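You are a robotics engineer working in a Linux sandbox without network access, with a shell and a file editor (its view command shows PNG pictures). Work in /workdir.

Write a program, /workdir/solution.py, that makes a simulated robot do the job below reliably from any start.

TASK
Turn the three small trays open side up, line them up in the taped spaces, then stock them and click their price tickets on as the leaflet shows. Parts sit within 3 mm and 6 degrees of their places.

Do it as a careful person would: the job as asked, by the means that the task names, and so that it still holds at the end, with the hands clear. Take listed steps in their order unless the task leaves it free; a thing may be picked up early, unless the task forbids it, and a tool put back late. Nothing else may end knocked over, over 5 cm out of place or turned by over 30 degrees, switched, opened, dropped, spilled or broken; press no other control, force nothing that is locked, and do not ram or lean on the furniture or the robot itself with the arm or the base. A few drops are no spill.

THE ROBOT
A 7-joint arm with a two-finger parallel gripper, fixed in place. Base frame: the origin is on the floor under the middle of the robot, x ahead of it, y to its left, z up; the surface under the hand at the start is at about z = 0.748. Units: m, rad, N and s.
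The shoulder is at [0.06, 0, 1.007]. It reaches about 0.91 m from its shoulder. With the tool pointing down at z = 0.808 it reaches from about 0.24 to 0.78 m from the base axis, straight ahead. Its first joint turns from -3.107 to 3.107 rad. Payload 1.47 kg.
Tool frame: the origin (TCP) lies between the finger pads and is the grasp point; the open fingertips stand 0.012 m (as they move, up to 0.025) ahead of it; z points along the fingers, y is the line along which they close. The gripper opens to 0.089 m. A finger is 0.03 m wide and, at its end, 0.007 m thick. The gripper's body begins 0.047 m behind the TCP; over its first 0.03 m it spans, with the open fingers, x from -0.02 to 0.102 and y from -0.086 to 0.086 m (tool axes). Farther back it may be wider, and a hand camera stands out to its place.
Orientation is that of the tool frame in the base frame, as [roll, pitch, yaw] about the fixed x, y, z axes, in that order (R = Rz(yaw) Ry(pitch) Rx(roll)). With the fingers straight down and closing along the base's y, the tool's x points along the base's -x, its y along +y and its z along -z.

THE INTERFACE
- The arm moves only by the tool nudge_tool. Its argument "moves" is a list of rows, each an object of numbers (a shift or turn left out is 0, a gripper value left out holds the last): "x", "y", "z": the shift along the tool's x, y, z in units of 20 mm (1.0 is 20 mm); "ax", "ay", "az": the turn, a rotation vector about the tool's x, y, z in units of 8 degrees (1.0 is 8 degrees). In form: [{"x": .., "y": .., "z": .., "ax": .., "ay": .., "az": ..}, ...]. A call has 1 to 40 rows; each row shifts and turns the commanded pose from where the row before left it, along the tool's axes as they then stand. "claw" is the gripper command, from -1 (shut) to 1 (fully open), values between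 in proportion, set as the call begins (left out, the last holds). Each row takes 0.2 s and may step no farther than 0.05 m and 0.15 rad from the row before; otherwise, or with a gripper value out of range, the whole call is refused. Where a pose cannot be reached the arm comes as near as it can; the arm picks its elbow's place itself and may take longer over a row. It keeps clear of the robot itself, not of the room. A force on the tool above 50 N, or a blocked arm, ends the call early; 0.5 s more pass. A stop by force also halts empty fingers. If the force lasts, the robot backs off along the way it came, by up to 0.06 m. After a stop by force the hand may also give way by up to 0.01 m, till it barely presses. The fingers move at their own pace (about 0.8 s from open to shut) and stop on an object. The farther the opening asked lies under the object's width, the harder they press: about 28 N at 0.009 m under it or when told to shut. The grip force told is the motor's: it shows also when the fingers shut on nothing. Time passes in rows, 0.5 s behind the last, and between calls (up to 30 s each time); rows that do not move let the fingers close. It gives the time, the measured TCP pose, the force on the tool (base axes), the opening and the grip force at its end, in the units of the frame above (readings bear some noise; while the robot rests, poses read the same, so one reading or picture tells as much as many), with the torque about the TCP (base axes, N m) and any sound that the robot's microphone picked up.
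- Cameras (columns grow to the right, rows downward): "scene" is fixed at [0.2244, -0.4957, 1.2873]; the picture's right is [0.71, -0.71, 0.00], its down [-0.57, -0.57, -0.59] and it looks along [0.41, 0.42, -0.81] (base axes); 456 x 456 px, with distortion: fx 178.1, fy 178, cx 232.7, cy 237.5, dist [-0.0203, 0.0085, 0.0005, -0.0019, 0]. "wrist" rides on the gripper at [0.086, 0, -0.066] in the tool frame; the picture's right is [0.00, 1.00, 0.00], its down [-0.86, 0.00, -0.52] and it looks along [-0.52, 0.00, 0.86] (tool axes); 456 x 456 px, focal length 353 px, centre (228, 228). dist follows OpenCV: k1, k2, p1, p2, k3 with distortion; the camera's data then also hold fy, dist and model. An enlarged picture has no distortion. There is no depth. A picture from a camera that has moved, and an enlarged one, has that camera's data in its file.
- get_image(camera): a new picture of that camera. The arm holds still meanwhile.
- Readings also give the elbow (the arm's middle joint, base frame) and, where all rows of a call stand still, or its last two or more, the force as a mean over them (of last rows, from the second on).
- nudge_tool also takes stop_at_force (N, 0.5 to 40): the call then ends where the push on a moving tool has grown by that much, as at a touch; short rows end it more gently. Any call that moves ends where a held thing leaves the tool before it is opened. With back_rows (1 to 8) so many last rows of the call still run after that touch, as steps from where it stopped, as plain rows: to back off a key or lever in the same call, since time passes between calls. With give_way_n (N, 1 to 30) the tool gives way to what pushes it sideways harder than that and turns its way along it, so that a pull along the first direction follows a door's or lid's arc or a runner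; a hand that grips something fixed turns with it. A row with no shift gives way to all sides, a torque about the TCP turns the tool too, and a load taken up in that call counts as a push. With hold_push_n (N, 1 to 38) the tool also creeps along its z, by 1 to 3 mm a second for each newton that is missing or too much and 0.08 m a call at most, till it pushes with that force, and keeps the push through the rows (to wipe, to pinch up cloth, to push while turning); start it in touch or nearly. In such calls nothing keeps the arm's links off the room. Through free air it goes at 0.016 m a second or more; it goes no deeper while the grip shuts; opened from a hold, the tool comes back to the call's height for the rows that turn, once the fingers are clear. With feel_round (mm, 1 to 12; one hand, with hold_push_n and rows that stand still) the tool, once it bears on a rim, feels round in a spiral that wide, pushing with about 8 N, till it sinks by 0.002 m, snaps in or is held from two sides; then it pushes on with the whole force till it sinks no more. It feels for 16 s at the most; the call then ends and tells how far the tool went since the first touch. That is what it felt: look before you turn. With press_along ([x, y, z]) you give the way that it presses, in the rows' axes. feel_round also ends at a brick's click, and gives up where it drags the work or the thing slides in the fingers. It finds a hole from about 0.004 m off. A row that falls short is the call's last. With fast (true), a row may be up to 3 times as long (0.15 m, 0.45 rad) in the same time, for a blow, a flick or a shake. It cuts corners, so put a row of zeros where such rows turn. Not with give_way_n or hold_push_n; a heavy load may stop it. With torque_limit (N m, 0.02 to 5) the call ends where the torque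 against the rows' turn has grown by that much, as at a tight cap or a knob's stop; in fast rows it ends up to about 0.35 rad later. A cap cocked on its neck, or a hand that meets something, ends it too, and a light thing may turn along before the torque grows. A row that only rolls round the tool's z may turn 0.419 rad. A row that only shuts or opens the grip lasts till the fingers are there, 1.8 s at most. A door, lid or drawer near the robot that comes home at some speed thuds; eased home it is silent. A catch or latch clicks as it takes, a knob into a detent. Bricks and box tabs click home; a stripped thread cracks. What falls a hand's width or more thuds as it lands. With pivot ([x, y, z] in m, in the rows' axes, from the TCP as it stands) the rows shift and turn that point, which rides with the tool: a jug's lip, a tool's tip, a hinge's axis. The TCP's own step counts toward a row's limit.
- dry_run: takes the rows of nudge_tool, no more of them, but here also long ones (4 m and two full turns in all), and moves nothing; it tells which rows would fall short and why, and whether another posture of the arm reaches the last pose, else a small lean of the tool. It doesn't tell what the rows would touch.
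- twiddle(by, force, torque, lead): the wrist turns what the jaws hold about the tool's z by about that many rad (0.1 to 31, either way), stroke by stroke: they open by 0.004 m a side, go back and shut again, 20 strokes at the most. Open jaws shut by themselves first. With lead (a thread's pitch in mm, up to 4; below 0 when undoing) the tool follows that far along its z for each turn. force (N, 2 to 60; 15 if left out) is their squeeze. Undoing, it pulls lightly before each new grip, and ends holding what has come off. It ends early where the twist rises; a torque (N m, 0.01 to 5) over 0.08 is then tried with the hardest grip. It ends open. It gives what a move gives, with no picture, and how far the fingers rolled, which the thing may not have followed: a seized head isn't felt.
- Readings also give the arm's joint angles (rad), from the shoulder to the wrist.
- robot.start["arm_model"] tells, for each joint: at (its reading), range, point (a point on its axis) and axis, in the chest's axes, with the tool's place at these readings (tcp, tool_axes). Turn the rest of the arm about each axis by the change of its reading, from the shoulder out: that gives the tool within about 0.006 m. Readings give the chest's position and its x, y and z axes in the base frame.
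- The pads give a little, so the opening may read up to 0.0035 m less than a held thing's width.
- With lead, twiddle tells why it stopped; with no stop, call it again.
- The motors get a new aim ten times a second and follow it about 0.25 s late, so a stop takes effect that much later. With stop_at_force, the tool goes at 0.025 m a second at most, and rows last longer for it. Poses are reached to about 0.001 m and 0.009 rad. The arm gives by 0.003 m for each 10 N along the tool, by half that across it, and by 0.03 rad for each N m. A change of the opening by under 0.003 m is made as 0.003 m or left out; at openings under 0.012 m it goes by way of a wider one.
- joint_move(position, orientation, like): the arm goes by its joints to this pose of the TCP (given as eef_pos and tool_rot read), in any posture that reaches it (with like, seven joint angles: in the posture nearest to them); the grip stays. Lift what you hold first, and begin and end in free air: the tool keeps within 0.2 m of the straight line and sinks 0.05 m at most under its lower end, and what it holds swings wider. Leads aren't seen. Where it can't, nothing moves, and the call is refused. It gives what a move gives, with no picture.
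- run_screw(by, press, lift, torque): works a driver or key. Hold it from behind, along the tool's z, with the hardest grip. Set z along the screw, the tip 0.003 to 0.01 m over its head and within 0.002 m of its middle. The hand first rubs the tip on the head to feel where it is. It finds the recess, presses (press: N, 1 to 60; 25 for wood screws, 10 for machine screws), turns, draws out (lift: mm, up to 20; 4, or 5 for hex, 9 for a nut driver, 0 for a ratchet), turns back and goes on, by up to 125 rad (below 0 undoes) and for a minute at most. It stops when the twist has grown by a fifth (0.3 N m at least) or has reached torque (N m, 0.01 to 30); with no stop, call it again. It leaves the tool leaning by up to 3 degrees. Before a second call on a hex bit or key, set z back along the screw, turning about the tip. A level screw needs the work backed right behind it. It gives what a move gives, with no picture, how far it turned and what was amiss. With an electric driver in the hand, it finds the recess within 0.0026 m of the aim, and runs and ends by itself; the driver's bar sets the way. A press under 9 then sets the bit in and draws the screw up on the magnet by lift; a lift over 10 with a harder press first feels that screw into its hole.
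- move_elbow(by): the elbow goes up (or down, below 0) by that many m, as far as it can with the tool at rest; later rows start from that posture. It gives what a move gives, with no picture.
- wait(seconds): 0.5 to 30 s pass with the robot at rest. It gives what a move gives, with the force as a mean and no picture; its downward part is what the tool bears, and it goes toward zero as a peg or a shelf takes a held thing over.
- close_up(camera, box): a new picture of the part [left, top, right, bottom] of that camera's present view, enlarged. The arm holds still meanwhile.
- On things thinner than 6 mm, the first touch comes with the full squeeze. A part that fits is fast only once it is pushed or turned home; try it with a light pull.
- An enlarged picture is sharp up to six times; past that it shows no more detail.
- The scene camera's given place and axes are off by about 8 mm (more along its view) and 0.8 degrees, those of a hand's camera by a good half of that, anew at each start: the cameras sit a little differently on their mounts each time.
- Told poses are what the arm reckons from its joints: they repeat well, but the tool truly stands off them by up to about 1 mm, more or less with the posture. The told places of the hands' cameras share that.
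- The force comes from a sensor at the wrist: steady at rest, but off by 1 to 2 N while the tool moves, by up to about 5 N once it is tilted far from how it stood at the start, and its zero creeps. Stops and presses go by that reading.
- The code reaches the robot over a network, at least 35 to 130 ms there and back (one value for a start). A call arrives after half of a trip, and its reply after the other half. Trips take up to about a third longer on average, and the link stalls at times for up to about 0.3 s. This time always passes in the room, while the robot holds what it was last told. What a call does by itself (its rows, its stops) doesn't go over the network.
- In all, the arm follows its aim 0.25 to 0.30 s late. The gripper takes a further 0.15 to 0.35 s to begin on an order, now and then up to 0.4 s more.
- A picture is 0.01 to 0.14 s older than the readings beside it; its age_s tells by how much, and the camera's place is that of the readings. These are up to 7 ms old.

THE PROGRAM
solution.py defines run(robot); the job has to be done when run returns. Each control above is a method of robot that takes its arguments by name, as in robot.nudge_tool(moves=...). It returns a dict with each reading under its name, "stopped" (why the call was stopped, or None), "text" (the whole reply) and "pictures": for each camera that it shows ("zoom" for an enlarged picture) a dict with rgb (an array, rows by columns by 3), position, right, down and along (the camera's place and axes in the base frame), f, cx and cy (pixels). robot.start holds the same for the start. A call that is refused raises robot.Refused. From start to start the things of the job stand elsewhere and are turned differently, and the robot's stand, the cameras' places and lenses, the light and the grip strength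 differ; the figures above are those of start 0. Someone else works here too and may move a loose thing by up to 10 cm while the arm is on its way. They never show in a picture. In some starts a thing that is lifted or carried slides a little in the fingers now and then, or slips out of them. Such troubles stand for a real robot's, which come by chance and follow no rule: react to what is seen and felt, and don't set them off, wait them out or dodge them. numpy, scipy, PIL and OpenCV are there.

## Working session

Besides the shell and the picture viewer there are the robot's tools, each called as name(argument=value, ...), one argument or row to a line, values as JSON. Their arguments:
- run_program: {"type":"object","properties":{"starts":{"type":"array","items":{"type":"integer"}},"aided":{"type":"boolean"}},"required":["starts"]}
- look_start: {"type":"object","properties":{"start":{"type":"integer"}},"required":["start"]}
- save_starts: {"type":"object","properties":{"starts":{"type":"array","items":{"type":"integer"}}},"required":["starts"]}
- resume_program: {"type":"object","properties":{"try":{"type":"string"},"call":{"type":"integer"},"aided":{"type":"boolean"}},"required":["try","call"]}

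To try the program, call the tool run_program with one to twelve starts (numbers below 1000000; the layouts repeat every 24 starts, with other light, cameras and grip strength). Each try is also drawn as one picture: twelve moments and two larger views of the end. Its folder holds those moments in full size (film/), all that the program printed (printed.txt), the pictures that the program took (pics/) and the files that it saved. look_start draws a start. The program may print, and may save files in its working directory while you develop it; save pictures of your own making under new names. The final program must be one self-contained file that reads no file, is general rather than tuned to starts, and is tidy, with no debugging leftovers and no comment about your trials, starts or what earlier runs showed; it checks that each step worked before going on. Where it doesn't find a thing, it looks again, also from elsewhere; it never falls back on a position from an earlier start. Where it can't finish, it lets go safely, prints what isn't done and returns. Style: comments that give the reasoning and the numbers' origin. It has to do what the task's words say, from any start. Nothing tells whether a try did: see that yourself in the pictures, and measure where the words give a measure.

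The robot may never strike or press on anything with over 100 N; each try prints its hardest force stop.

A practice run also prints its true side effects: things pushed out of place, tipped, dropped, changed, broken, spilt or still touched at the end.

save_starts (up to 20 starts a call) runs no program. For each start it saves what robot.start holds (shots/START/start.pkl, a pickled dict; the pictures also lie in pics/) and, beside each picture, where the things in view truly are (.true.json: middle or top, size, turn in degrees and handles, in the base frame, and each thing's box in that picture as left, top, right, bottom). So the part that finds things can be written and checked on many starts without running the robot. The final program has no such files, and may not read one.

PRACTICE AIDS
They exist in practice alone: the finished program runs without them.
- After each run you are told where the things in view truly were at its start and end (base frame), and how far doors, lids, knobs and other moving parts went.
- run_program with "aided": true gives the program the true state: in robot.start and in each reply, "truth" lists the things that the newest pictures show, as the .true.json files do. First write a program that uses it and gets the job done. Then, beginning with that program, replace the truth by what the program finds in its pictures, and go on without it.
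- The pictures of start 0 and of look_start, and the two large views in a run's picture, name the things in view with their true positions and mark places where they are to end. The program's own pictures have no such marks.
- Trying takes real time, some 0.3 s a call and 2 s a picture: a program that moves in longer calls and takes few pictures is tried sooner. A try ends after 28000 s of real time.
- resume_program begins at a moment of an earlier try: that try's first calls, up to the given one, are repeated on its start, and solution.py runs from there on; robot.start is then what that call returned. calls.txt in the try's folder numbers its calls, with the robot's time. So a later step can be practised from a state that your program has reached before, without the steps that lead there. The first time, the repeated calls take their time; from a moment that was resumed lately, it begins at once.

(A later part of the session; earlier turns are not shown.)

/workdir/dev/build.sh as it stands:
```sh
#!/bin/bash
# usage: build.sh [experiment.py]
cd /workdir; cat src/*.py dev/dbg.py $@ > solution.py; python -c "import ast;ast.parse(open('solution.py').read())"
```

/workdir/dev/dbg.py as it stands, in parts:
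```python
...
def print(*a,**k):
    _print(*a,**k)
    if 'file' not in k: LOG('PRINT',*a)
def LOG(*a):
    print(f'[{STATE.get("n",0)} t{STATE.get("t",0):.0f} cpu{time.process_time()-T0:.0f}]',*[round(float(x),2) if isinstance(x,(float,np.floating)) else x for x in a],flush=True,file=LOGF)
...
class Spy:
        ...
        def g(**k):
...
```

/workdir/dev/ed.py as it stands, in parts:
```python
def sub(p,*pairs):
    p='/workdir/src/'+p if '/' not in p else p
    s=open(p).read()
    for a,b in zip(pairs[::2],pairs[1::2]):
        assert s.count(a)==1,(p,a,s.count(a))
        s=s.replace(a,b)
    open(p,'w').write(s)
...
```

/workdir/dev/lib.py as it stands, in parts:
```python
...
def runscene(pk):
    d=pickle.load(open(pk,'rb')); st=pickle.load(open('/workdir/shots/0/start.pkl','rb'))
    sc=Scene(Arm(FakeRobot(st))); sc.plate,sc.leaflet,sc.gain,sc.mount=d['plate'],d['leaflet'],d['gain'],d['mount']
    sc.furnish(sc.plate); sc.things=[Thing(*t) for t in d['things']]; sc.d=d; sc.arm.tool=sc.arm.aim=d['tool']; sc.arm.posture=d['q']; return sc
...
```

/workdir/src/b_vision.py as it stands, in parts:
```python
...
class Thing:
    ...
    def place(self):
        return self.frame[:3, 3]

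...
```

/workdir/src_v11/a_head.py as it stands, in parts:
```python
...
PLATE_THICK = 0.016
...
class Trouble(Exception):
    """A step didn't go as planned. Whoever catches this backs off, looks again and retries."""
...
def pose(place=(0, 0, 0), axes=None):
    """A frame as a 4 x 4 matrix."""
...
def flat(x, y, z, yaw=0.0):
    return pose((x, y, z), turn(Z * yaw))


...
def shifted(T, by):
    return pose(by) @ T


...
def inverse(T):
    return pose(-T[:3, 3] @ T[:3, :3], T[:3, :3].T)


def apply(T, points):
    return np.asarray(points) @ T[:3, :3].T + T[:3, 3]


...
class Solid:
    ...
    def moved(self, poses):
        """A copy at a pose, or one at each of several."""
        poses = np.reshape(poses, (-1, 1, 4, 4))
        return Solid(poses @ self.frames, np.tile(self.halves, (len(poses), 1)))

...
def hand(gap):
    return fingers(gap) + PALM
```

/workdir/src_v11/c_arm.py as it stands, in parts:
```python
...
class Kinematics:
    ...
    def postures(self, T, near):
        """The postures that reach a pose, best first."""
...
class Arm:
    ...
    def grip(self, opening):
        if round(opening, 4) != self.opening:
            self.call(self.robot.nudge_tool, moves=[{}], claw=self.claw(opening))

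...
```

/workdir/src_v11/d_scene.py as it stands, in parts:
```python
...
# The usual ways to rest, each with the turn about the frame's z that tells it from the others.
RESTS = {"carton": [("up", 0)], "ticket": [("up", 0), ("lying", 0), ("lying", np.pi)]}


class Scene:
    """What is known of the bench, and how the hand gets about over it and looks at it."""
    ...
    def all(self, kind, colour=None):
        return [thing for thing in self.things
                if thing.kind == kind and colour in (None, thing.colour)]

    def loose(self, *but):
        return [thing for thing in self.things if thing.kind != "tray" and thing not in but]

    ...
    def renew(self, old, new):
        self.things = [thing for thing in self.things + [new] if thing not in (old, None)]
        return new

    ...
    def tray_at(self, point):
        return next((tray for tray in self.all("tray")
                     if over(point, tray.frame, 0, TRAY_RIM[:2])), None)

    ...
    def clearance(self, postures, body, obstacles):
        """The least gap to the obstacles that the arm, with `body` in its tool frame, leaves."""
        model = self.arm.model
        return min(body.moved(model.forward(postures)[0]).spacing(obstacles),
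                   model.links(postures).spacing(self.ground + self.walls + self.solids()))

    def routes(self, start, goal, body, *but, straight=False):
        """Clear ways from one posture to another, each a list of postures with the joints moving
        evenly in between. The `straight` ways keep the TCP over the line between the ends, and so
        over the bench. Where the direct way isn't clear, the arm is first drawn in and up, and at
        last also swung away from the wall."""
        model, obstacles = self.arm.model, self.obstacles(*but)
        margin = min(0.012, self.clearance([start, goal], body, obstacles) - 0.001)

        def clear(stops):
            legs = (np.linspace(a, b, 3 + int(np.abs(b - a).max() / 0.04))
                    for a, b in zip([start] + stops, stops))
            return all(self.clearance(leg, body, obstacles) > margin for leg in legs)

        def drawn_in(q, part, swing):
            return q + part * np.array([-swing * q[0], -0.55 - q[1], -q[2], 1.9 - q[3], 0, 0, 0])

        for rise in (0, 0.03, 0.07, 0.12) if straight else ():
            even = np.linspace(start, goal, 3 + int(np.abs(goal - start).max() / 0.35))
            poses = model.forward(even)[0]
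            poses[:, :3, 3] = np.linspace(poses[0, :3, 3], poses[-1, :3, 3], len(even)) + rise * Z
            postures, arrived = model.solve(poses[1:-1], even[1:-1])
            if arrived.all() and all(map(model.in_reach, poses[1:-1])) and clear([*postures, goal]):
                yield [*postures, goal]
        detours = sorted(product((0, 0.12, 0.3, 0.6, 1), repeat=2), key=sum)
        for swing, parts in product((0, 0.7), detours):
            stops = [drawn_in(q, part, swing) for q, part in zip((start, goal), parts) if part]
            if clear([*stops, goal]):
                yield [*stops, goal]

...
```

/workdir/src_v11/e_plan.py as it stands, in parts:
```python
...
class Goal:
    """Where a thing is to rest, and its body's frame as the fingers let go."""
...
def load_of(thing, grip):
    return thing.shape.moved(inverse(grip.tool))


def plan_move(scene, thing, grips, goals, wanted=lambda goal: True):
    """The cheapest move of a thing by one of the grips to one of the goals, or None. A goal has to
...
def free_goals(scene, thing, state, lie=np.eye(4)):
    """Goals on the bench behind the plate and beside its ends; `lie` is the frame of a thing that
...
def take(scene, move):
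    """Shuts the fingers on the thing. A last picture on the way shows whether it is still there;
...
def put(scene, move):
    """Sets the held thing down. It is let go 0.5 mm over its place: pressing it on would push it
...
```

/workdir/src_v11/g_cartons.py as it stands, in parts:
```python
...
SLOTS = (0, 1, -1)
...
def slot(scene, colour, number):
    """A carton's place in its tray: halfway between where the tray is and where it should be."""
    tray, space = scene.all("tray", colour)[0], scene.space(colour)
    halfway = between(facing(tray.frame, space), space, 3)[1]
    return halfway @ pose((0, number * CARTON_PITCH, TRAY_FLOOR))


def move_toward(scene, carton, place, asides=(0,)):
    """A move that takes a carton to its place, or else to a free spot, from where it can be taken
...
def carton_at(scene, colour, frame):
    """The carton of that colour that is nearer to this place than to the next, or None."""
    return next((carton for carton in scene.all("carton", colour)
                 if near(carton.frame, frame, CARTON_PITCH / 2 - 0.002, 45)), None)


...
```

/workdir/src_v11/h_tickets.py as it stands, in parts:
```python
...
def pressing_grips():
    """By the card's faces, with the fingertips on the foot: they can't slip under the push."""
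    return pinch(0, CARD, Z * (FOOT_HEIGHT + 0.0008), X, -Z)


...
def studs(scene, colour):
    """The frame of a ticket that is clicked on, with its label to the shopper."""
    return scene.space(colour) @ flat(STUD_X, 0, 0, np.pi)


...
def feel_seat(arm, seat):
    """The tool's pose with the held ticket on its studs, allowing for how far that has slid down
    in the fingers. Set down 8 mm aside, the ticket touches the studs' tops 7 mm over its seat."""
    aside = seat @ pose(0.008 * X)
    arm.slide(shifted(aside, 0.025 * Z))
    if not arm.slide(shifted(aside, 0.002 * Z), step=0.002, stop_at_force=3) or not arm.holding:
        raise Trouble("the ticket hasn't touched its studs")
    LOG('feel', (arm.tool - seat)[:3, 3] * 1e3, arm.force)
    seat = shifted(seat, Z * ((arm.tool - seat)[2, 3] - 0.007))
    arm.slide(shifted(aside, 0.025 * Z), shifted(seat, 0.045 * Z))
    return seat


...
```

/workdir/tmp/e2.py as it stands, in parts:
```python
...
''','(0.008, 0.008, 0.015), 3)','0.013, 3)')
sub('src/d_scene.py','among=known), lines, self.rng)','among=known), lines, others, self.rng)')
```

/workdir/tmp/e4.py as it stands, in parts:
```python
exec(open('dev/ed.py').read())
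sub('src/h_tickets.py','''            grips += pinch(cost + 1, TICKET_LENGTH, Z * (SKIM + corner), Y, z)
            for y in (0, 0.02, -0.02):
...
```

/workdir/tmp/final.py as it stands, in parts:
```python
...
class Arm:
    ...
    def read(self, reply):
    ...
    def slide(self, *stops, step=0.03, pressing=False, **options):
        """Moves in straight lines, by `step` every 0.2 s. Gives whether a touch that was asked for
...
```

```bash
cd /workdir; grep -n "NUMBER =\|SPACES =\|STUD_HEIGHT" src/a_head.py; sed -n '/^NUMBER/,/^$/p' src/a_head.py; python - <<'EOF'
exec(open('dev/ed.py').read())
sub('src/d_scene.py','''RESTS = {"carton": [("up", 0)], "ticket": [("up", 0), ("lying", 0), ("lying", np.pi)]}
''','''RESTS = {"carton": [("up", 0)], "ticket": [("up", 0), ("lying", 0), ("lying", np.pi)]}
# How deep a thing is gripped, and so how far it may slide down in the fingers and still be held.
SAG = {"carton": 0.020, "ticket": 0.035}
''',
'''        over the bench. Where the direct way isn't clear, the arm is first drawn in and up, and at
        last also swung away from the wall."""
        model, obstacles = self.arm.model, self.obstacles(*but)
        margin = min(0.012, self.clearance([start, goal], body, obstacles) - 0.001)

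        def clear(stops):
            legs = (np.linspace(a, b, 3 + int(np.abs(b - a).max() / 0.04))
                    for a, b in zip([start] + stops, stops))
            return all(self.clearance(leg, body, obstacles) > margin for leg in legs)
''','''        over the bench; if they can, so high that a sagging load doesn't catch on a tray. Where the
        direct way isn't clear, the arm is first drawn in and up, and at last also swung away from
        the wall."""
        model, obstacles = self.arm.model, self.obstacles(*but)

        def clear(stops, gap=0.012, sag=0):
            raised = obstacles.moved(pose(sag * Z))
            margin = min(gap, self.clearance([start, goal], body, raised) - 0.001)
            legs = (np.linspace(a, b, 3 + int(np.abs(b - a).max() / 0.04))
                    for a, b in zip([start] + stops, stops))
            return all(self.clearance(leg, body, raised) > margin for leg in legs)
''',
'''        for rise in (0, 0.03, 0.07, 0.12) if straight else ():
''','''        sags = (SAG[self.taken.kind], 0) if self.taken else (0,)
        for sag, rise in product(sags, (0, 0.015, 0.03, 0.07, 0.12)) if straight else ():
''',
'''            if arrived.all() and all(map(model.in_reach, poses[1:-1])) and clear([*postures, goal]):
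                yield [*postures, goal]
''','''            stops = [*postures, goal]
            if (arrived.all() and all(map(model.in_reach, poses[1:-1]))
                    and clear(stops) and clear(stops, 0.002, sag)):
                LOG('route', sag, rise) if self.taken else 0
                yield stops
''')
sub('src/h_tickets.py','''    arm.slide(shifted(aside, 0.025 * Z))
    if not arm.slide(shifted(aside, 0.002 * Z), step=0.002, stop_at_force=3) or not arm.holding:
        raise Trouble("the ticket hasn't touched its studs")
    LOG('feel', (arm.tool - seat)[:3, 3] * 1e3, arm.force)
    seat = shifted(seat, Z * ((arm.tool - seat)[2, 3] - 0.007))
    arm.slide(shifted(aside, 0.025 * Z), shifted(seat, 0.045 * Z))
    return seat
''','''    arm.slide(shifted(aside, (SAG["ticket"] + 0.010) * Z))
    if not arm.slide(shifted(aside, 0.002 * Z), step=0.002, stop_at_force=3) or not arm.holding:
        raise Trouble("the ticket hasn't touched its studs")
    LOG('feel', (arm.tool - seat)[:3, 3] * 1e3, arm.force)
    aside, seat = shifted(np.array([aside, seat]), Z * ((arm.tool - seat)[2, 3] - 0.007))
    arm.slide(shifted(aside, 0.025 * Z), shifted(seat, 0.045 * Z))
    return seat
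''')
EOF
cat dev/final.py; sed -n '/^class Solid/,/^def [a-z]/p' src/a_head.py
```

```text
31:STUD_HEIGHT = 0.008
33:SPACES = {"green": 1, "yellow": 0, "blue": -1}      # from left to right, as on the leaflet
35:NUMBER = {"carton": 3, "ticket": 1}                 # of each colour
NUMBER = {"carton": 3, "ticket": 1}                 # of each colour

import glob,re,ast,sys
parts=[]
for f in sorted(glob.glob('/workdir/src/*.py')):
    parts.append(''.join(l for l in open(f) if not re.match(r'\s*(LOG|DBG|SHOW|KEEP)\(',l)).strip('\n'))
s='\n\n\n'.join(parts)+'\n'
tree=ast.parse(s)
open(sys.argv[1] if len(sys.argv)>1 else '/workdir/solution.py','w').write(s)
L=s.split('\n')
print(len(L),'lines; over 100:',sum(len(l)>100 for l in L),'max',max(map(len,L)))
# unused names
import collections
uses=collections.Counter()
for n in ast.walk(tree):
    if isinstance(n,ast.Name) and isinstance(n.ctx,ast.Load): uses[n.id]+=1
    if isinstance(n,ast.Attribute) and isinstance(n.ctx,ast.Load): uses[n.attr]+=1
for n in ast.walk(tree):
    names=[]
    if isinstance(n,(ast.FunctionDef,ast.ClassDef)): names=[n.name]
    if isinstance(n,ast.Name) and isinstance(n.ctx,ast.Store): names=[n.id]
    if isinstance(n,ast.Attribute) and isinstance(n.ctx,ast.Store): names=[n.attr]
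    if isinstance(n,ast.alias): names=[(n.asname or n.name)]
    for x in names:
        if not uses[x] and not x.startswith('_') and x!='run': print('unused',x,getattr(n,'lineno',0))
for f in ast.walk(tree):
    if isinstance(f,ast.FunctionDef):
        loads={n.id for n in ast.walk(f) if isinstance(n,ast.Name) and isinstance(n.ctx,ast.Load)}
        st={n.id for n in ast.walk(f) if isinstance(n,ast.Name) and isinstance(n.ctx,ast.Store)}|{a.arg for a in f.args.args}
        for x in st-loads-{'_','self'}: print('unused local',f.name,x)
        if f.end_lineno-f.lineno>45: print('long',f.name,f.end_lineno-f.lineno)
import builtins
defined={n.name for n in ast.walk(tree) if isinstance(n,(ast.FunctionDef,ast.ClassDef))}|{n.id for n in ast.walk(tree) if isinstance(n,ast.Name) and isinstance(n.ctx,ast.Store)}|{n.arg for n in ast.walk(tree) if isinstance(n,ast.arg)}|{(n.asname or n.name) for n in ast.walk(tree) if isinstance(n,ast.alias)}|{n.name for n in ast.walk(tree) if isinstance(n,ast.ExceptHandler)}|set(dir(builtins))
for n in ast.walk(tree):
    if isinstance(n,ast.Name) and n.id not in defined: print('UNDEFINED',n.id,n.lineno)
class Solid:
    """A set of boxes: their frames and half sizes."""
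    SIGNS = np.array(list(product((-1, 1), repeat=3)))

    def __init__(self, frames=(), halves=()):
        self.frames, self.halves = np.reshape(frames, (-1, 4, 4)), np.reshape(halves, (-1, 3))

    @staticmethod
    def of(*spans):
        """From pairs of opposite corners."""
        low, high = np.array(spans, float).transpose(1, 0, 2)
        return Solid([pose(middle) for middle in (low + high) / 2], np.abs(high - low) / 2)

    def __add__(self, other):
        return Solid(np.vstack([self.frames, other.frames]), np.vstack([self.halves, other.halves]))

    def moved(self, poses):
        """A copy at a pose, or one at each of several."""
        poses = np.reshape(poses, (-1, 1, 4, 4))
        return Solid(poses @ self.frames, np.tile(self.halves, (len(poses), 1)))

    def above(self, height):
        """Those of the boxes that rise above a height."""
        keep = self.frames[:, 2, 3] + (np.abs(self.frames[:, 2, :3]) * self.halves).sum(1) > height
        return Solid(self.frames[keep], self.halves[keep])

    def corners(self):
        return [apply(T, self.SIGNS * half) for T, half in zip(self.frames, self.halves)]

    def local(self, points):
        """The points in each box's frame."""
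        return (points - self.frames[:, None, :3, 3]) @ self.frames[:, :3, :3]

    def encloses(self, points, depth):
        """Which of the points lie so deep in one of the boxes."""
        return (np.abs(self.local(points)) < self.halves[:, None] - depth).all(2).any(0)

    def entry(self, eye, points):
        """For each box and point: after what part of the way from the eye to the point that line
        enters the box. It is infinite where the line misses."""
        start = self.local(eye[None])
        way = (self.local(points) - start + 1e-12).transpose(2, 0, 1).copy()
        middle, half = -start.transpose(2, 0, 1) / way, np.abs(self.halves.T[..., None] / way)
        enter, leave = (middle - half).max(0), (middle + half).min(0)
        return np.where((enter < leave) & (leave > 0), enter, np.inf)

    def hides(self, eye, points):
        return (self.entry(eye, points) < 1).any(0)

    def spacing(self, other, limit=0.03):
        """The least gap between the two (below zero where they overlap), up to `limit`. For each
        pair of boxes it is the widest gap along any of their 15 separating axes."""
        outside = np.abs(other.local(self.frames[:, :3, 3])) - other.halves[:, None]
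        near = np.linalg.norm(np.maximum(outside, 0), axis=2) - np.linalg.norm(self.halves, axis=1)
        j, i = np.nonzero(near < limit)
        if not len(i):
            return limit
        back = self.frames[i, :3, :3].transpose(0, 2, 1)
        R, t = back @ other.frames[j, :3, :3], back @ (other.frames[j] - self.frames[i])[:, :3, 3:]
        a, b, size = self.halves[i][:, :, None], other.halves[j][:, None], np.abs(R)
        u, v = [1, 2, 0], [2, 0, 1]
        edges = (np.abs(t[:, v] * R[:, u] - t[:, u] * R[:, v]) - a[:, u] * size[:, v]
                 - a[:, v] * size[:, u] - b[..., u] * size[..., v] - b[..., v] * size[..., u])
        edges = np.where(size < 0.999, edges / np.sqrt(np.maximum(1 - R ** 2, 1e-3)), -1)
        mine = np.abs(t) - a - (size * b).sum(2, keepdims=True)
        theirs = np.abs((t * R).sum(1)) - b[:, 0] - (size * a).sum(1)
        gaps = np.max([edges.max((1, 2)), mine.max((1, 2)), theirs.max(1)], axis=0)
        return min(limit, gaps.min())


def fingertip(gap):
```

```bash
cd /workdir; (python tmp/reg.py src_v11 > tmp/r_a.txt 2>&1 &  python tmp/reg.py src > tmp/r_b.txt 2>&1; wait); diff tmp/r_a.txt tmp/r_b.txt | head -30; wc -l tmp/r_a.txt; for n in 1030 1105 1244 1310 1319 1344 1419 1539; do python tmp/w2.py runs/070_start67/n$n.pkl 2>&1 | tail -1 | grep -o "('yellow ticket[^)]*)"; done; cat dev/lib.py
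```

```text
4c4
< 40 15 [ 4.5437  8.6229  0.9725 -0.2696  0.     11.1484] 13.783
---
> 40 15 [ 4.5435  8.6229  0.9716 -0.2696  0.     11.1484] 13.783
47c47
< 40 15 [ 3.855   8.4961  1.4978  1.2838  0.     11.1478] 14.047
---
> 40 15 [ 3.855   8.4961  1.4981  1.2838  0.     11.1478] 14.047
54c54
< 301 15 [ 8.2287  8.0861  2.9493  1.6465  0.     11.1858] 14.32
---
> 301 15 [ 8.2281  8.086   2.9506  1.6465  0.     11.1858] 14.32
69 tmp/r_a.txt
('yellow ticket', [-109, -509], 1.0, True)
('yellow ticket', [-109, -510], 1.0, True)
('yellow ticket', [-109, -510], 0.98, True)
('yellow ticket', [-109, -510], 1.0, True)
('yellow ticket', [-109, -510], 1.0, True)
('yellow ticket', [-109, -510], 1.0, True)
('yellow ticket', [-109, -510], 1.0, True)
import glob,pickle,time,sys
for f in sorted(glob.glob('/workdir/src/*.py')): exec(compile(open(f).read(),f,'exec'))
np.set_printoptions(precision=2,suppress=True,linewidth=200)
CAL=pickle.load(open('/workdir/data/cal.pkl','rb'))
def loadv(s,t='t',cal=True):
    log,st=pickle.load(open(f'/workdir/data/{t}{s}.pkl','rb')); x,g=CAL[s]; V=[]
    if not cal: g=white_balance(log[1:4])
    for p in log: V.append(View(p,fingers(OPEN).moved(pose(p['p'],p['R'])),g,x[:6]*cal))
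    return V,flat(x[6],x[7],x[9],x[8]),st
def overlay(v,things,k=2):
    im=cv2.resize(np.clip(v.rgb*(0.5+0.5*v.clear[...,None]),0,255).astype('u1'),None,fx=k,fy=k,interpolation=cv2.INTER_CUBIC)
    for t in things:
        if v.pixel(t.place)<=0.05/v.focal: continue
        for u in v.project(t.outline(v)[0])*k: cv2.circle(im,(int(u[0]),int(u[1])),1,(255,0,0),-1)
        u=v.project(t.place)*k; cv2.putText(im,f'{t.kind[0]}{t.state[0]}{t.quality:.2f}',(int(u[0])-25,int(u[1])),0,.5,(255,0,255),2)
        if t.state=='lying': cv2.line(im,tuple(map(int,u)),tuple(map(int,v.project(t.place+0.03*t.frame[:3,0])*k)),(0,0,0),2)
    return im
def show(ims,cols,f='/workdir/tmp/a.png'):
    ims=list(ims)
    while len(ims)%cols: ims.append(ims[0]*0)
    cv2.imwrite(f,np.vstack([np.hstack(ims[i:i+cols]) for i in range(0,len(ims),cols)])[...,::-1])

class FakeRobot:
    class Refused(Exception): pass
    def __init__(s,st): s.start=st
def offline(s):
    V,pl,st=loadv(s); p2,m,L=pickle.load(open('/workdir/data/cal2.pkl','rb'))[s]
    sc=Scene(Arm(FakeRobot(st))); sc.plate=p2; sc.leaflet=L; sc.mount=m; sc.furnish(p2)
    for v in V: v.remount(m)
    return sc,V
def pack(T): return [(t.kind,t.colour,t.state,t.frame,t.quality) for t in T]
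def loaded(s):
    sc,V=offline(s); sc.things=[Thing(*t) for t in pickle.load(open('/workdir/data/things.pkl','rb'))[s]]; return sc
import json,os

def runscene(pk):
    d=pickle.load(open(pk,'rb')); st=pickle.load(open('/workdir/shots/0/start.pkl','rb'))
    sc=Scene(Arm(FakeRobot(st))); sc.plate,sc.leaflet,sc.gain,sc.mount=d['plate'],d['leaflet'],d['gain'],d['mount']
    sc.furnish(sc.plate); sc.things=[Thing(*t) for t in d['things']]; sc.d=d; sc.arm.tool=sc.arm.aim=d['tool']; sc.arm.posture=d['q']; return sc
def runview(sc,png,gap=OPEN):
    j=json.load(open(png[:-4]+'.json')); p={k:np.array(j[k]) for k in ('position','right','down','along','f','cx','cy')}; p['rgb']=cv2.imread(png)[...,::-1]
    up=-p['down']; z=np.cos(CAMERA_TILT)*p['along']+np.sin(CAMERA_TILT)*up; T=tool_pose(p['position'],p['right'],z)@pose(-CAMERA)
    return View(p,fingers(gap).moved(T),sc.gain,sc.mount)
import glob,json
def picof(pk):
    """the wrist picture that belongs to a notice pickle"""
    d=pickle.load(open(pk,'rb')); eye=apply(d['tool'],CAMERA); run=os.path.dirname(pk); n=int(pk[-8:-4])
    fs=sorted(glob.glob(run+'/pics/*_wrist.json'),key=lambda f:int(os.path.basename(f).split('_')[0]))[1:]
    ns=[int(l.split()[0]) for l in open(run+'/calls.txt') if 'get_image' in l][-len(fs):]
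    c=[(np.linalg.norm(np.array(json.load(open(f))['position'])-eye),f,k) for f,k in zip(fs,ns)]
    c=[(abs(k-n),f) for e,f,k in c if e<min(x[0] for x in c)+1e-3]
    return min(c)[1][:-5]+'.png'
def LOG(*a): pass
def SHOW(*a): pass
def KEEP(*a): pass
def DBG(*a): pass
```

```bash
cd /workdir; cat > tmp/y2.py <<'EOF'
exec(open('dev/lib.py').read())
def LOG(*a):
    if a[0]=='route': print('   ',*a)
for run,n in (('runs/070_start78',660),('runs/070_start45',570),('runs/070_start72',230),('runs/070_start77',870),('runs/070_start76',1120)):
    f=max((f for f in glob.glob(run+'/[ne]*.pkl') if int(f[-8:-4])<=n and f[-9]=='n'),key=lambda f:int(f[-8:-4]))
    sc=runscene(f); print(f)
    for th in sc.loose():
        if sc.tray_at(th.place) or th.state=='askew' or apply(inverse(sc.plate),th.place)[0]<-0.1: continue
        t0=time.time()
        if th.kind=='ticket':
            old=th; th=sc.renew(old,replace(th,state='up',frame=flat(*th.place[:2],sc.plate[2,3]-PLATE_THICK,0.3)))
            seat=studs(sc,th.colour); mv=plan_move(sc,th,pressing_grips(),[Goal(0,replace(th,frame=seat),seat)])
        else:
            fr=[slot(sc,th.colour,k) for k in SLOTS]; fr=[x for x in fr if not carton_at(sc,th.colour,x)]
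            mv=fr and move_toward(sc,th,fr[0])
        if not mv: print(' ',th,'no move'); continue
        t1=time.time(); sc.renew(th,None); sc.taken=th
        body=hand(mv.grip.width)+load_of(th,mv.grip); print(' ',th,(apply(inverse(sc.plate),th.place)*1e3).round(),'plan',round(t1-t0,2))
        st=next(sc.routes(mv.take.postures[0],mv.put.postures[0],body,straight=True)); print('    time',round(time.time()-t1,2),len(st))
        sc.taken=None; sc.renew(None,th)
EOF
python tmp/y2.py 2>&1 | paste - - - | cut -c1-170 | head -50
```

```text
runs/070_start78/n0654.pkl	  yellow ticket no move	  blue ticket [ 226. -317.  -16.] plan 0.13
    route 0.035 0.015	    time 0.05 11	  green ticket [ 170. -199.  -16.] plan 0.11
    route 0.035 0.03	    time 0.04 6	runs/070_start45/n0542.pkl
  blue ticket no move	  blue carton no move	  green ticket no move
  yellow ticket [ 208. -274.  -16.] plan 0.11	    route 0.035 0.03	    time 0.06 10
  blue carton [351. 321. -16.] plan 0.14	    route 0.02 0.12	    time 0.03 7
  blue carton [225. 284. -16.] plan 0.1	    route 0.02 0.015	    time 0.03 6
runs/070_start72/n0217.pkl	  green ticket no move	  yellow carton [ 298. -370.  -16.] plan 0.24
    route 0.02 0.015	    time 0.05 7	  yellow ticket [ 144. -304.  -16.] plan 0.09
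    route 0.035 0.03	    time 0.08 12	  yellow carton [ 199. -119.  -16.] plan 0.07
    route 0.02 0	    time 0.01 4	  blue carton [280. 338. -16.] plan 0.12
    route 0.02 0	    time 0.02 5	  blue carton [250. 505. -16.] plan 0.12
    route 0.02 0	    time 0.02 6	  blue carton [ 98. 513. -16.] plan 0.07
    route 0.02 0.015	    time 0.04 10	  blue ticket no move
  yellow carton [206. -45. -16.] plan 0.08	    route 0.02 0	    time 0.01 4
  green carton [215.  35. -16.] plan 0.33	    route 0.02 0	    time 0.01 4
  green carton [217. 196. -16.] plan 0.11	    route 0.02 0	    time 0.01 4
  green carton [213.  96. -16.] plan 0.3	    route 0.02 0	    time 0.01 3
runs/070_start77/n0840.pkl	  yellow ticket no move	  blue ticket no move
  green ticket [170. -80. -16.] plan 0.11	    route 0.035 0.03	    time 0.05 7
runs/070_start76/n1082.pkl	  blue ticket [  74. -523.  -16.] plan 0.11	    route 0.035 0.03
    time 0.06 9		
```

```bash
cd /workdir; cat > tmp/y3.py <<'EOF'
exec(open('dev/lib.py').read())
import collections
last=[]
def LOG(*a):
    if a[0]=='route': last[:]=a[1:]
C=collections.Counter(); rng=np.random.default_rng(0)
fs=sorted(glob.glob('runs/070_start*/n0[2-9]*.pkl')); fs=[fs[i] for i in rng.choice(len(fs),60,replace=False)]
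for f in fs:
    sc=runscene(f)
    if any(t.state!='up' for t in sc.all('tray')): continue
    for th in sc.loose():
        if sc.tray_at(th.place) or th.state=='askew' or apply(inverse(sc.plate),th.place)[0]<-0.1: continue
        if th.kind=='ticket':
            old=th; spot=min(free_goals(sc,th,'up'),key=lambda g:g.cost+2*rng.random()).thing.frame
            th=sc.renew(old,replace(th,state='up',frame=spot))
            seat=studs(sc,th.colour); mv=plan_move(sc,th,pressing_grips(),[Goal(0,replace(th,frame=seat),seat)])
        else:
            old=th; fr=[slot(sc,th.colour,k) for k in SLOTS]; fr=[x for x in fr if not carton_at(sc,th.colour,x)]
            mv=fr and move_toward(sc,th,fr[0])
        sc.renew(th,None); sc.taken=th
        if mv:
            body=hand(mv.grip.width)+load_of(th,mv.grip); out=[]
            for s in (dict(SAG),dict(carton=0,ticket=0)):
                keep=dict(SAG); SAG.update(s); last[:]=['detour',0]
                next(sc.routes(mv.take.postures[0],mv.put.postures[0],body,straight=True),None); out.append(tuple(last)); SAG.update(keep)
            C[th.kind,out[0],out[1][1]]+=1
        sc.taken=None; sc.renew(None,old)
for k,v in sorted(C.items(),key=str): print(k,v)
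EOF
time python tmp/y3.py
```

```text
('carton', ('detour', 0), 0) 1
('carton', (0.02, 0), 0) 125
('carton', (0.02, 0.015), 0) 92
('carton', (0.02, 0.12), 0.12) 2
('ticket', (0.035, 0), 0) 1
('ticket', (0.035, 0.015), 0) 45
('ticket', (0.035, 0.03), 0) 109
('ticket', (0.035, 0.03), 0.015) 2
real	1m5.055s
user	1m2.324s
sys	0m0.232s
```

```bash
cd /workdir; python dev/final.py tmp/final.py; dev/build.sh
```

```text
2567 lines; over 100: 1 max 101
long get_bearings 47
```

run_program(
  starts=[78,68,69,70,71,79,80,81,82,83,84,85],
)

```text
start 78: the program ran to its end; ended at 1586 s after 1160 calls; force stops 0; side effects: none; picture: runs/071_start78/film.png
truly, at the start (base frame, m): 
truly, at the end (base frame, m): small basket tray middle [0.4, 0.233, 0.786], turned -90.0 degrees; small basket tray middle [0.402, -0.005, 0.786], turned -90.0 degrees; small basket tray middle [0.4, -0.244, 0.786], turned -90.0 degrees; dish bar pack middle [0.4, 0.233, 0.779], turned 0.0 degrees; dish bar pack middle [0.4, 0.175, 0.779], turned 0.0 degrees; scrub pad pack middle [0.402, -0.005, 0.786], turned 0.0 degrees; scrub pad pack middle [0.402, 0.053, 0.786], turned 0.0 degrees; scrub pad pack middle [0.403, -0.063, 0.786], turned 0.0 degrees; laundry bar pack middle [0.4, -0.185, 0.782], turned 0.0 degrees; laundry bar pack middle [0.401, -0.243, 0.782], turned 0.0 degrees; laundry bar pack middle [0.4, -0.301, 0.782], turned 0.0 degrees; price ticket middle [0.275, 0.233, 0.781], turned -90.0 degrees; price ticket middle [0.275, -0.005, 0.781], turned -90.0 degrees; price ticket middle [0.275, -0.243, 0.781], turned -90.0 degrees
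Trying to click the yellow ticket on: stopped in row 2: the held thing left the tool; the commanded pose is now the measured one.
All done.

start 68: the program ran to its end; ended at 1775 s after 1253 calls; force stops 0; side effects: none; picture: runs/071_start68/film.png
truly, at the start (base frame, m): 
truly, at the end (base frame, m): small basket tray middle [0.4, 0.233, 0.786], turned -90.0 degrees; small basket tray middle [0.4, -0.005, 0.786], turned -90.0 degrees; small basket tray middle [0.399, -0.243, 0.786], turned -90.0 degrees; dish bar pack middle [0.399, 0.174, 0.779], turned 0.0 degrees; dish bar pack middle [0.399, 0.232, 0.779], turned 0.0 degrees; dish bar pack middle [0.399, 0.291, 0.779], turned 0.0 degrees; scrub pad pack middle [0.399, -0.006, 0.786], turned 0.0 degrees; scrub pad pack middle [0.4, 0.053, 0.786], turned 0.0 degrees; scrub pad pack middle [0.401, -0.063, 0.786], turned 0.0 degrees; laundry bar pack middle [0.4, -0.186, 0.782], turned 0.0 degrees; laundry bar pack middle [0.399, -0.302, 0.782], turned 0.0 degrees; laundry bar pack middle [0.399, -0.244, 0.782], turned 0.0 degrees; price ticket middle [0.275, -0.243, 0.781], turned -90.0 degrees
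Trying to stock the blue cartons: the fingers met something at the blue carton.
All done.

start 69: the program ran to its end; ended at 1733 s after 1244 calls; force stops 0; side effects: none; picture: runs/071_start69/film.png
truly, at the start (base frame, m): 
truly, at the end (base frame, m): small basket tray middle [0.4, 0.083, 0.786], turned -90.0 degrees; small basket tray middle [0.399, -0.155, 0.786], turned -90.0 degrees; small basket tray middle [0.4, -0.392, 0.786], turned -90.0 degrees; dish bar pack middle [0.4, 0.084, 0.779], turned 0.0 degrees; dish bar pack middle [0.4, 0.142, 0.779], turned 0.0 degrees; dish bar pack middle [0.4, 0.026, 0.779], turned 0.0 degrees; scrub pad pack middle [0.399, -0.097, 0.786], turned 0.0 degrees; scrub pad pack middle [0.4, -0.213, 0.786], turned 0.0 degrees; laundry bar pack middle [0.4, -0.45, 0.782], turned 0.0 degrees; laundry bar pack middle [0.4, -0.333, 0.782], turned 0.0 degrees; laundry bar pack middle [0.4, -0.392, 0.782], turned 0.0 degrees; price ticket middle [0.275, -0.393, 0.781], turned -90.0 degrees
Trying to stock the green cartons: the fingers met something at the green carton.
All done.

start 70: the program ran to its end; ended at 1493 s after 1038 calls; force stops 0; side effects: none; picture: runs/071_start70/film.png
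truly, at the start (base frame, m): 
truly, at the end (base frame, m): small basket tray middle [0.401, 0.133, 0.786], turned -90.0 degrees; small basket tray middle [0.4, -0.104, 0.786], turned -90.0 degrees; small basket tray middle [0.401, -0.343, 0.786], turned -90.0 degrees; dish bar pack middle [0.401, 0.134, 0.779], turned 0.0 degrees; dish bar pack middle [0.401, 0.191, 0.779], turned 0.0 degrees; dish bar pack middle [0.401, 0.076, 0.779], turned 0.0 degrees; scrub pad pack middle [0.401, -0.162, 0.786], turned 0.0 degrees; laundry bar pack middle [0.401, -0.4, 0.782], turned 0.0 degrees; laundry bar pack middle [0.401, -0.342, 0.782], turned 0.0 degrees; laundry bar pack middle [0.401, -0.284, 0.782], turned 0.0 degrees; price ticket middle [0.275, -0.343, 0.781], turned -90.0 degrees
All done.

start 71: the program ran to its end; ended at 1665 s after 1178 calls; force stops 0; side effects: none; picture: runs/071_start71/film.png
truly, at the start (base frame, m): 
truly, at the end (base frame, m): small basket tray middle [0.452, 0.233, 0.786], turned -90.0 degrees; small basket tray middle [0.452, -0.004, 0.786], turned -90.0 degrees; small basket tray middle [0.451, -0.242, 0.786], turned -90.0 degrees; dish bar pack middle [0.451, 0.233, 0.779], turned 0.0 degrees; dish bar pack middle [0.452, 0.291, 0.779], turned 0.0 degrees; scrub pad pack middle [0.451, -0.062, 0.786], turned 0.0 degrees; laundry bar pack middle [0.452, -0.301, 0.782], turned 0.0 degrees; laundry bar pack middle [0.451, -0.185, 0.782], turned 0.0 degrees; laundry bar pack middle [0.451, -0.243, 0.782], turned 0.0 degrees; price ticket middle [0.325, -0.005, 0.781], turned -90.0 degrees; price ticket middle [0.325, -0.243, 0.781], turned -90.0 degrees
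All done.

start 79: the program ran to its end; ended at 1318 s after 999 calls; force stops 0; side effects: none; picture: runs/071_start79/film.png
truly, at the start (base frame, m): 
truly, at the end (base frame, m): small basket tray middle [0.45, -0.104, 0.786], turned -90.0 degrees; small basket tray middle [0.451, -0.343, 0.786], turned -90.0 degrees; scrub pad pack middle [0.45, -0.103, 0.786], turned 0.0 degrees; scrub pad pack middle [0.45, -0.162, 0.786], turned 0.0 degrees; laundry bar pack middle [0.452, -0.4, 0.782], turned 0.0 degrees; laundry bar pack middle [0.451, -0.284, 0.782], turned 0.0 degrees; laundry bar pack middle [0.45, -0.342, 0.782], turned 0.0 degrees; price ticket middle [0.325, 0.133, 0.781], turned -90.0 degrees; price ticket middle [0.325, -0.105, 0.781], turned -90.0 degrees; price ticket middle [0.325, -0.343, 0.781], turned -90.0 degrees
Trying to click the yellow ticket on: stopped in row 5: the held thing left the tool; the commanded pose is now the measured one.
All done.

start 80: the program ran to its end; ended at 1277 s after 912 calls; force stops 0; side effects: none; picture: runs/071_start80/film.png
truly, at the start (base frame, m): 
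truly, at the end (base frame, m): small basket tray middle [0.4, 0.333, 0.786], turned -90.0 degrees; small basket tray middle [0.4, 0.095, 0.786], turned -90.0 degrees; small basket tray middle [0.401, -0.143, 0.786], turned -90.0 degrees; dish bar pack middle [0.4, 0.275, 0.779], turned 0.0 degrees; dish bar pack middle [0.4, 0.39, 0.779], turned 0.0 degrees; dish bar pack middle [0.4, 0.333, 0.779], turned 0.0 degrees; scrub pad pack middle [0.4, 0.036, 0.786], turned 0.0 degrees; scrub pad pack middle [0.4, 0.095, 0.786], turned 0.0 degrees; laundry bar pack middle [0.4, -0.201, 0.782], turned 0.0 degrees; laundry bar pack middle [0.4, -0.086, 0.782], turned 0.0 degrees; laundry bar pack middle [0.4, -0.144, 0.782], turned 0.0 degrees; price ticket middle [0.275, 0.095, 0.781], turned -90.0 degrees; price ticket middle [0.275, -0.143, 0.781], turned -90.0 degrees
All done.

start 81: the program ran to its end; ended at 1515 s after 1104 calls; force stops 0; side effects: none; picture: runs/071_start81/film.png
truly, at the start (base frame, m): 
truly, at the end (base frame, m): small basket tray middle [0.4, 0.131, 0.786], turned -90.0 degrees; small basket tray middle [0.401, -0.105, 0.786], turned -90.0 degrees; small basket tray middle [0.402, -0.342, 0.786], turned -90.0 degrees; dish bar pack middle [0.401, 0.133, 0.779], turned 0.0 degrees; dish bar pack middle [0.4, 0.191, 0.779], turned 0.0 degrees; dish bar pack middle [0.4, 0.075, 0.779], turned 0.0 degrees; scrub pad pack middle [0.402, -0.162, 0.786], turned 0.0 degrees; laundry bar pack middle [0.402, -0.399, 0.782], turned 0.0 degrees; laundry bar pack middle [0.401, -0.283, 0.782], turned 0.0 degrees; laundry bar pack middle [0.402, -0.341, 0.782], turned 0.0 degrees; price ticket middle [0.275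, -0.105, 0.781], turned -90.0 degrees; price ticket middle [0.275, -0.343, 0.781], turned -90.0 degrees
Trying to stock the green cartons: the fingers met something at the green carton.
All done.

start 82: the program ran to its end; ended at 1480 s after 1047 calls; force stops 0; side effects: none; picture: runs/071_start82/film.png
truly, at the start (base frame, m): 
truly, at the end (base frame, m): small basket tray middle [0.399, 0.183, 0.786], turned -90.0 degrees; small basket tray middle [0.4, -0.054, 0.786], turned -90.0 degrees; small basket tray middle [0.4, -0.293, 0.786], turned -90.0 degrees; dish bar pack middle [0.4, 0.183, 0.779], turned 0.0 degrees; dish bar pack middle [0.399, 0.241, 0.779], turned 0.0 degrees; dish bar pack middle [0.4, 0.126, 0.779], turned 0.0 degrees; scrub pad pack middle [0.401, -0.113, 0.786], turned 0.0 degrees; scrub pad pack middle [0.401, -0.054, 0.786], turned 1.0 degrees; laundry bar pack middle [0.4, -0.352, 0.782], turned 0.0 degrees; laundry bar pack middle [0.401, -0.235, 0.782], turned 0.0 degrees; laundry bar pack middle [0.401, -0.292, 0.782], turned 0.0 degrees; price ticket middle [0.275, 0.183, 0.781], turned -90.0 degrees; price ticket middle [0.275, -0.055, 0.781], turned -90.0 degrees; price ticket middle [0.275, -0.293, 0.781], turned -90.0 degrees
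Trying to stock the green cartons: the fingers met something at the green carton.
All done.

start 83: the program ran to its end; ended at 1683 s after 1220 calls; force stops 0; side effects: none; picture: runs/071_start83/film.png
truly, at the start (base frame, m): 
truly, at the end (base frame, m): small basket tray middle [0.45, -0.005, 0.786], turned -90.0 degrees; small basket tray middle [0.451, -0.243, 0.786], turned -90.0 degrees; scrub pad pack middle [0.451, -0.005, 0.786], turned 0.0 degrees; scrub pad pack middle [0.45, 0.053, 0.786], turned 0.0 degrees; scrub pad pack middle [0.451, -0.063, 0.786], turned 0.0 degrees; laundry bar pack middle [0.451, -0.185, 0.782], turned 0.0 degrees; laundry bar pack middle [0.45, -0.301, 0.782], turned 0.0 degrees; laundry bar pack middle [0.451, -0.243, 0.782], turned 0.0 degrees; price ticket middle [0.325, 0.233, 0.781], turned -90.0 degrees; price ticket middle [0.325, -0.005, 0.781], turned -90.0 degrees; price ticket middle [0.325, -0.243, 0.781], turned -90.0 degrees; leaflet middle [0.823, -0.009, 0.873], turned -88.0 degrees
Trying to click the green ticket on: the green ticket has slipped.
While backing off: stopped in row 1: the held thing left the tool; the commanded pose is now the measured one.
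Trying to click the green ticket on: stopped in row 5: the held thing left the tool; the commanded pose is now the measured one.
Trying to click the yellow ticket on: the yellow ticket has slipped.
While backing off: stopped in row 1: the held thing left the tool; the commanded pose is now the measured one.
All done.

start 84: the program ran to its end; ended at 1274 s after 942 calls; force stops 0; side effects: none; picture: runs/071_start84/film.png
truly, at the start (base frame, m): 
truly, at the end (base frame, m): small basket tray middle [0.45, 0.234, 0.786], turned -90.0 degrees; small basket tray middle [0.449, -0.005, 0.786], turned -90.0 degrees; small basket tray middle [0.45, -0.244, 0.786], turned -90.0 degrees; dish bar pack middle [0.45, 0.234, 0.779], turned 0.0 degrees; dish bar pack middle [0.449, 0.175, 0.779], turned 0.0 degrees; scrub pad pack middle [0.45, -0.005, 0.786], turned 0.0 degrees; scrub pad pack middle [0.45, -0.063, 0.786], turned 0.0 degrees; scrub pad pack middle [0.449, 0.053, 0.786], turned 0.0 degrees; laundry bar pack middle [0.449, -0.302, 0.782], turned 0.0 degrees; laundry bar pack middle [0.45, -0.185, 0.782], turned 0.0 degrees; laundry bar pack middle [0.451, -0.243, 0.782], turned 0.0 degrees; price ticket middle [0.325, 0.233, 0.781], turned -90.0 degrees; price ticket middle [0.325, -0.005, 0.781], turned -90.0 degrees; price ticket middle [0.325, -0.243, 0.781], turned -90.0 degrees
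All done.

start 85: the program ran to its end; ended at 1594 s after 1112 calls; force stops 0; side effects: none; picture: runs/071_start85/film.png
truly, at the start (base frame, m): 
truly, at the end (base frame, m): small basket tray middle [0.399, 0.233, 0.786], turned -90.0 degrees; small basket tray middle [0.399, -0.005, 0.786], turned -90.0 degrees; small basket tray middle [0.399, -0.243, 0.786], turned -90.0 degrees; dish bar pack middle [0.399, 0.291, 0.779], turned 0.0 degrees; dish bar pack middle [0.399, 0.233, 0.779], turned 0.0 degrees; dish bar pack middle [0.4, 0.175, 0.779], turned 0.0 degrees; scrub pad pack middle [0.4, -0.005, 0.786], turned 0.0 degrees; scrub pad pack middle [0.4, 0.053, 0.786], turned 0.0 degrees; scrub pad pack middle [0.399, -0.063, 0.786], turned 0.0 degrees; laundry bar pack middle [0.398, -0.185, 0.782], turned 0.0 degrees; laundry bar pack middle [0.4, -0.243, 0.782], turned 0.0 degrees; laundry bar pack middle [0.399, -0.301, 0.782], turned 0.0 degrees; price ticket middle [0.275, -0.005, 0.781], turned -90.0 degrees; price ticket middle [0.275, -0.243, 0.781], turned -90.0 degrees
Trying to stock the blue cartons: the held thing left the tool; the commanded pose is now the measured one.
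All done.
```

```bash
cd /workdir; for r in 68 69 81 82; do echo == $r; grep -B7 -A9 -E "PRINT.*met something" runs/071_start$r/log.txt | cut -c1-200; done
```

```text
== 68
[766 t1130 cpu60] shut tool [ 399.1 -187.4  809.4] err [0.2 0.2 0.7] F [-0.1 -0.5 -0.1] gap 39.9
[767 t1131 cpu60] put tool [ 399.2 -186.1  809.2] err [ 0.2 -0.1  0. ] F [-0.4 -0.3  0. ] gap 39.9
[774 t1140 cpu60] seen blue up [-0.9 -0.7  0. ] 0.12 1.0 1 0.0
[774 t1140 cpu60] stock blue [(array([-0.1, -1.2]), 0.1, 1.0), (array([-0.1, -1.7]), 0.1, 0.99), (array([ 1.1, -5.5]), 0.1, 0.98)]
[774 t1140 cpu61] MOVE carton blue up -> up cost 4.69 grip 0.0 tilt 0.0 0.0 open 43.6 43.6 rooms 2.54 2.16 from [  -0.7 -182.     3. ] to [  -0.5 -180.3    3. ]
[778 t1145 cpu61] hover 0.94 1.0 0.54 [-0.4  0.1] 0.15
[780 t1150 cpu61] met tool [ 398.5 -187.7  827.1] err [0. 0. 0.] F [-0.4 -0.5 -0.1] gap 43.2
[780 t1150 cpu61] PRINT Trying to stock the blue cartons: the fingers met something at the blue carton.
[782 t1154 cpu61] STEP stock the blue cartons
[795 t1170 cpu61] examine blue carton [0.91] [  -0.7 -182.     3. ]
[795 t1170 cpu61] barcode blue [ 0.  -0.1 -2.4]
[795 t1170 cpu61] examined blue carton up 0.91 [  -0.5 -181.4    3. ] z [0. 0. 1.] x [1. 0. 0.]
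[799 t1174 cpu61] seen blue up [-0.7  0.2  0. ] 0.14 0.99 1 0.0
[799 t1174 cpu61] stock blue [(array([-0.2, -0.4]), 0.1, 0.99), (array([-0.1, -1.3]), 0.2, 0.97), (array([ 1.2, -5.4]), -0.1, 0.93)]
[799 t1174 cpu63] MOVE carton blue up -> up cost 11.9 grip 4.21 tilt 0.0 0.0 open 48.0 53.0 rooms 3.25 4.42 from [   0.9 -301.3    3. ] to [  -0.3 -295.9    3. ]
[806 t1187 cpu63] hover 0.88 1.0 0.39 [-1.  -0.3] 0.27
[809 t1193 cpu63] shut tool [ 400.7 -306.6  822.3] err [0.3 0.3 0.1] F [-0.1 -0.6  0. ] gap 39.9
== 69
[407 t587 cpu35] shut tool [399.2 145.6 816.1] err [ 0.2 -0.6  0.4] F [ 0.2  0.3 -0.1] gap 42.0
[408 t589 cpu35] put tool [398.9 141.3 815.8] err [ 0.  -0.7 -0.4] F [ 0.7  0.4 -0.2] gap 42.0
[416 t600 cpu36] seen green up [-0.9 -0.   0. ] -0.02 0.93 1 0.0
[416 t600 cpu36] stock green [(array([0.8, 0.8]), 0.3, 1.0), (array([-0.1,  0.2]), 0.1, 0.97)]
[420 t605 cpu37] MOVE carton green up -> up cost 4.85 grip 0.0 tilt 0.0 0.0 open 66.0 45.6 rooms 0.14 2.21 from [194.8  33.6 -16. ] to [ -0.5 176.    3. ]
[425 t612 cpu37] hover 0.99 1.0 0.69 [0.8 0.5] -0.28
[427 t616 cpu37] met tool [ 594.4 -119.7  799. ] err [0. 0. 0.] F [0.3 0.5 0.9] gap 65.6
[427 t616 cpu37] PRINT Trying to stock the green cartons: the fingers met something at the green carton.
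[429 t621 cpu37] STEP stock the green cartons
[440 t633 cpu38] examine green carton [0.13] [194.8  33.6 -16. ]
[451 t648 cpu40] tumbled [('c', 0.89), ('c', 0.88), ('c', 0.88), ('c', 0.88), ('c', 0.87)] [0.94, 0.94, 0.94, 0.94, 0.94]
[459 t660 cpu40] barcode green [ 0.  -0.4 -3.9]
[459 t660 cpu40] examined green carton up 0.93 [224.   84.1 -16. ] z [0. 0. 1.] x [1.  0.2 0. ]
[462 t663 cpu41] seen green up [-0.2  0.4  0. ] -0.01 1.0 1 0.0
[462 t663 cpu41] stock green [(array([1.2, 1. ]), 0.3, 1.0), (array([0.4, 0.5]), 0.2, 1.0)]
[462 t663 cpu42] MOVE carton green up -> up cost 17.91 grip 4.44 tilt 0.0 0.0 open 55.0 55.0 rooms 6.93 6.05 from [  1.1 239.2   3. ] to [ -0.1 238.2   3. ]
[467 t671 cpu42] hover 0.88 1.0 0.91 [-0.5 -0.9] 0.03
== 81
[329 t478 cpu31] shut tool [401.7 134.9 804.4] err [ 0.3 -0.2 -0.3] F [-0.2  0.   0. ] gap 42.1
[330 t480 cpu31] put tool [401.9 133.4 805. ] err [ 0.2 -0.1 -0.2] F [-0.2  0.1  0.1] gap 42.1
[338 t492 cpu31] seen green up [ 0.3 -0.9  0. ] 0.1 0.97 1 0.0
[338 t492 cpu31] stock green [(array([0.2, 1. ]), -0.1, 1.0), (array([0.3, 8.2]), -0.1, 0.83)]
[338 t492 cpu32] MOVE carton green up -> up cost 8.54 grip 4.0 tilt 0.0 0.0 open 45.6 50.0 rooms 2.24 2.31 from [  0.3 303.8   3. ] to [  0.1 295.6   3. ]
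[342 t497 cpu32] hover 0.94 1.0 0.89 [ 0.6 -2.7] -0.23
[344 t502 cpu32] met tool [402.1 199.4 824.4] err [0. 0. 0.] F [-1.   0.1  1. ] gap 46.4
[344 t502 cpu32] PRINT Trying to stock the green cartons: the fingers met something at the green carton.
[346 t506 cpu32] STEP stock the green cartons
[357 t518 cpu32] REFUSED [ 0.1 -0.4  0.7  2.4  0.   0.9  1.3] [-0.2 -0.8  1.4  2.5 -0.1  1.   2.4]
[360 t522 cpu32] examine green carton [0.95] [  0.3 303.8   3. ]
[360 t522 cpu32] barcode green [ 0.   0.3 -1.3]
[360 t522 cpu32] examined green carton up 0.95 [  0.6 300.4   3. ] z [0. 0. 1.] x [ 1. -0.  0.]
[363 t525 cpu32] seen green up [-0.5 -0.2  0. ] 0.08 1.0 1 0.0
[363 t525 cpu32] stock green [(array([-0.2,  1.4]), -0.1, 1.0), (array([0.1, 4.9]), -0.1, 0.96)]
[363 t525 cpu33] MOVE carton green up -> up cost 16.79 grip 4.22 tilt 0.0 0.0 open 50.0 50.0 rooms 5.3 6.77 from [ -0.2 300.8   3. ] to [ -0.3 295.9   3. ]
[368 t532 cpu33] hover 0.87 1.0 0.88 [ 0.4 -1. ] -0.2
== 82
[305 t464 cpu29] shut tool [398.2 244.1 816. ] err [-0.4 -0.4  0.3] F [-0.1  0.2  0.1] gap 42.0
[306 t465 cpu29] put tool [399.7 240.7 816.1] err [ 0.5 -0.6 -0.1] F [-0.7 -0.5  0.1] gap 42.0
[313 t474 cpu29] seen green up [-0.2 -0.3  0. ] -0.07 1.0 1 0.0
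[313 t474 cpu30] stock green [(array([ 0.4, -0.4]), 0.3, 1.0), (array([-0.3, -0.3]), -0.5, 0.98)]
[316 t478 cpu31] MOVE carton green up -> up cost 4.82 grip 0.0 tilt 0.0 0.0 open 66.0 45.6 rooms 0.13 2.19 from [209.5  33.  -16. ] to [ -0.1 175.9   3. ]
[320 t483 cpu31] hover 0.87 1.0 0.9 [0.3 0.2] 0.2
[322 t487 cpu31] met tool [609.4 -21.5 799.7] err [0. 0. 0.] F [-0.5 -0.9  1.2] gap 65.7
[322 t487 cpu31] PRINT Trying to stock the green cartons: the fingers met something at the green carton.
[324 t491 cpu31] STEP stock the green cartons
[336 t505 cpu31] examine green carton [0.0] [209.5  33.  -16. ]
[344 t515 cpu34] tumbled [('c', 0.92), ('c', 0.92), ('c', 0.92), ('c', 0.92), ('c', 0.92)] [0.91, 0.91, 0.91, 0.83, 0.91]
[352 t528 cpu34] barcode green [ 0.  -0.3 -3. ]
[352 t528 cpu34] examined green carton up 0.92 [230.5  79.7 -16. ] z [0. 0. 1.] x [ 1. -0.  0.]
[355 t531 cpu34] seen green up [-0.4 -0.4  0. ] -0.04 1.0 1 0.0
[355 t531 cpu34] stock green [(array([ 0.3, -0.5]), 0.4, 1.0), (array([-0.7, -0.3]), -0.5, 0.97)]
[358 t535 cpu36] MOVE carton green up -> up cost 10.67 grip 0.3 tilt 0.0 0.0 open 66.0 45.6 rooms 1.01 6.66 from [231.   79.9 -16. ] to [ -0.2 175.8   3. ]
[365 t547 cpu37] hover 0.94 1.0 0.94 [-0.9 -0.4] 0.19
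```

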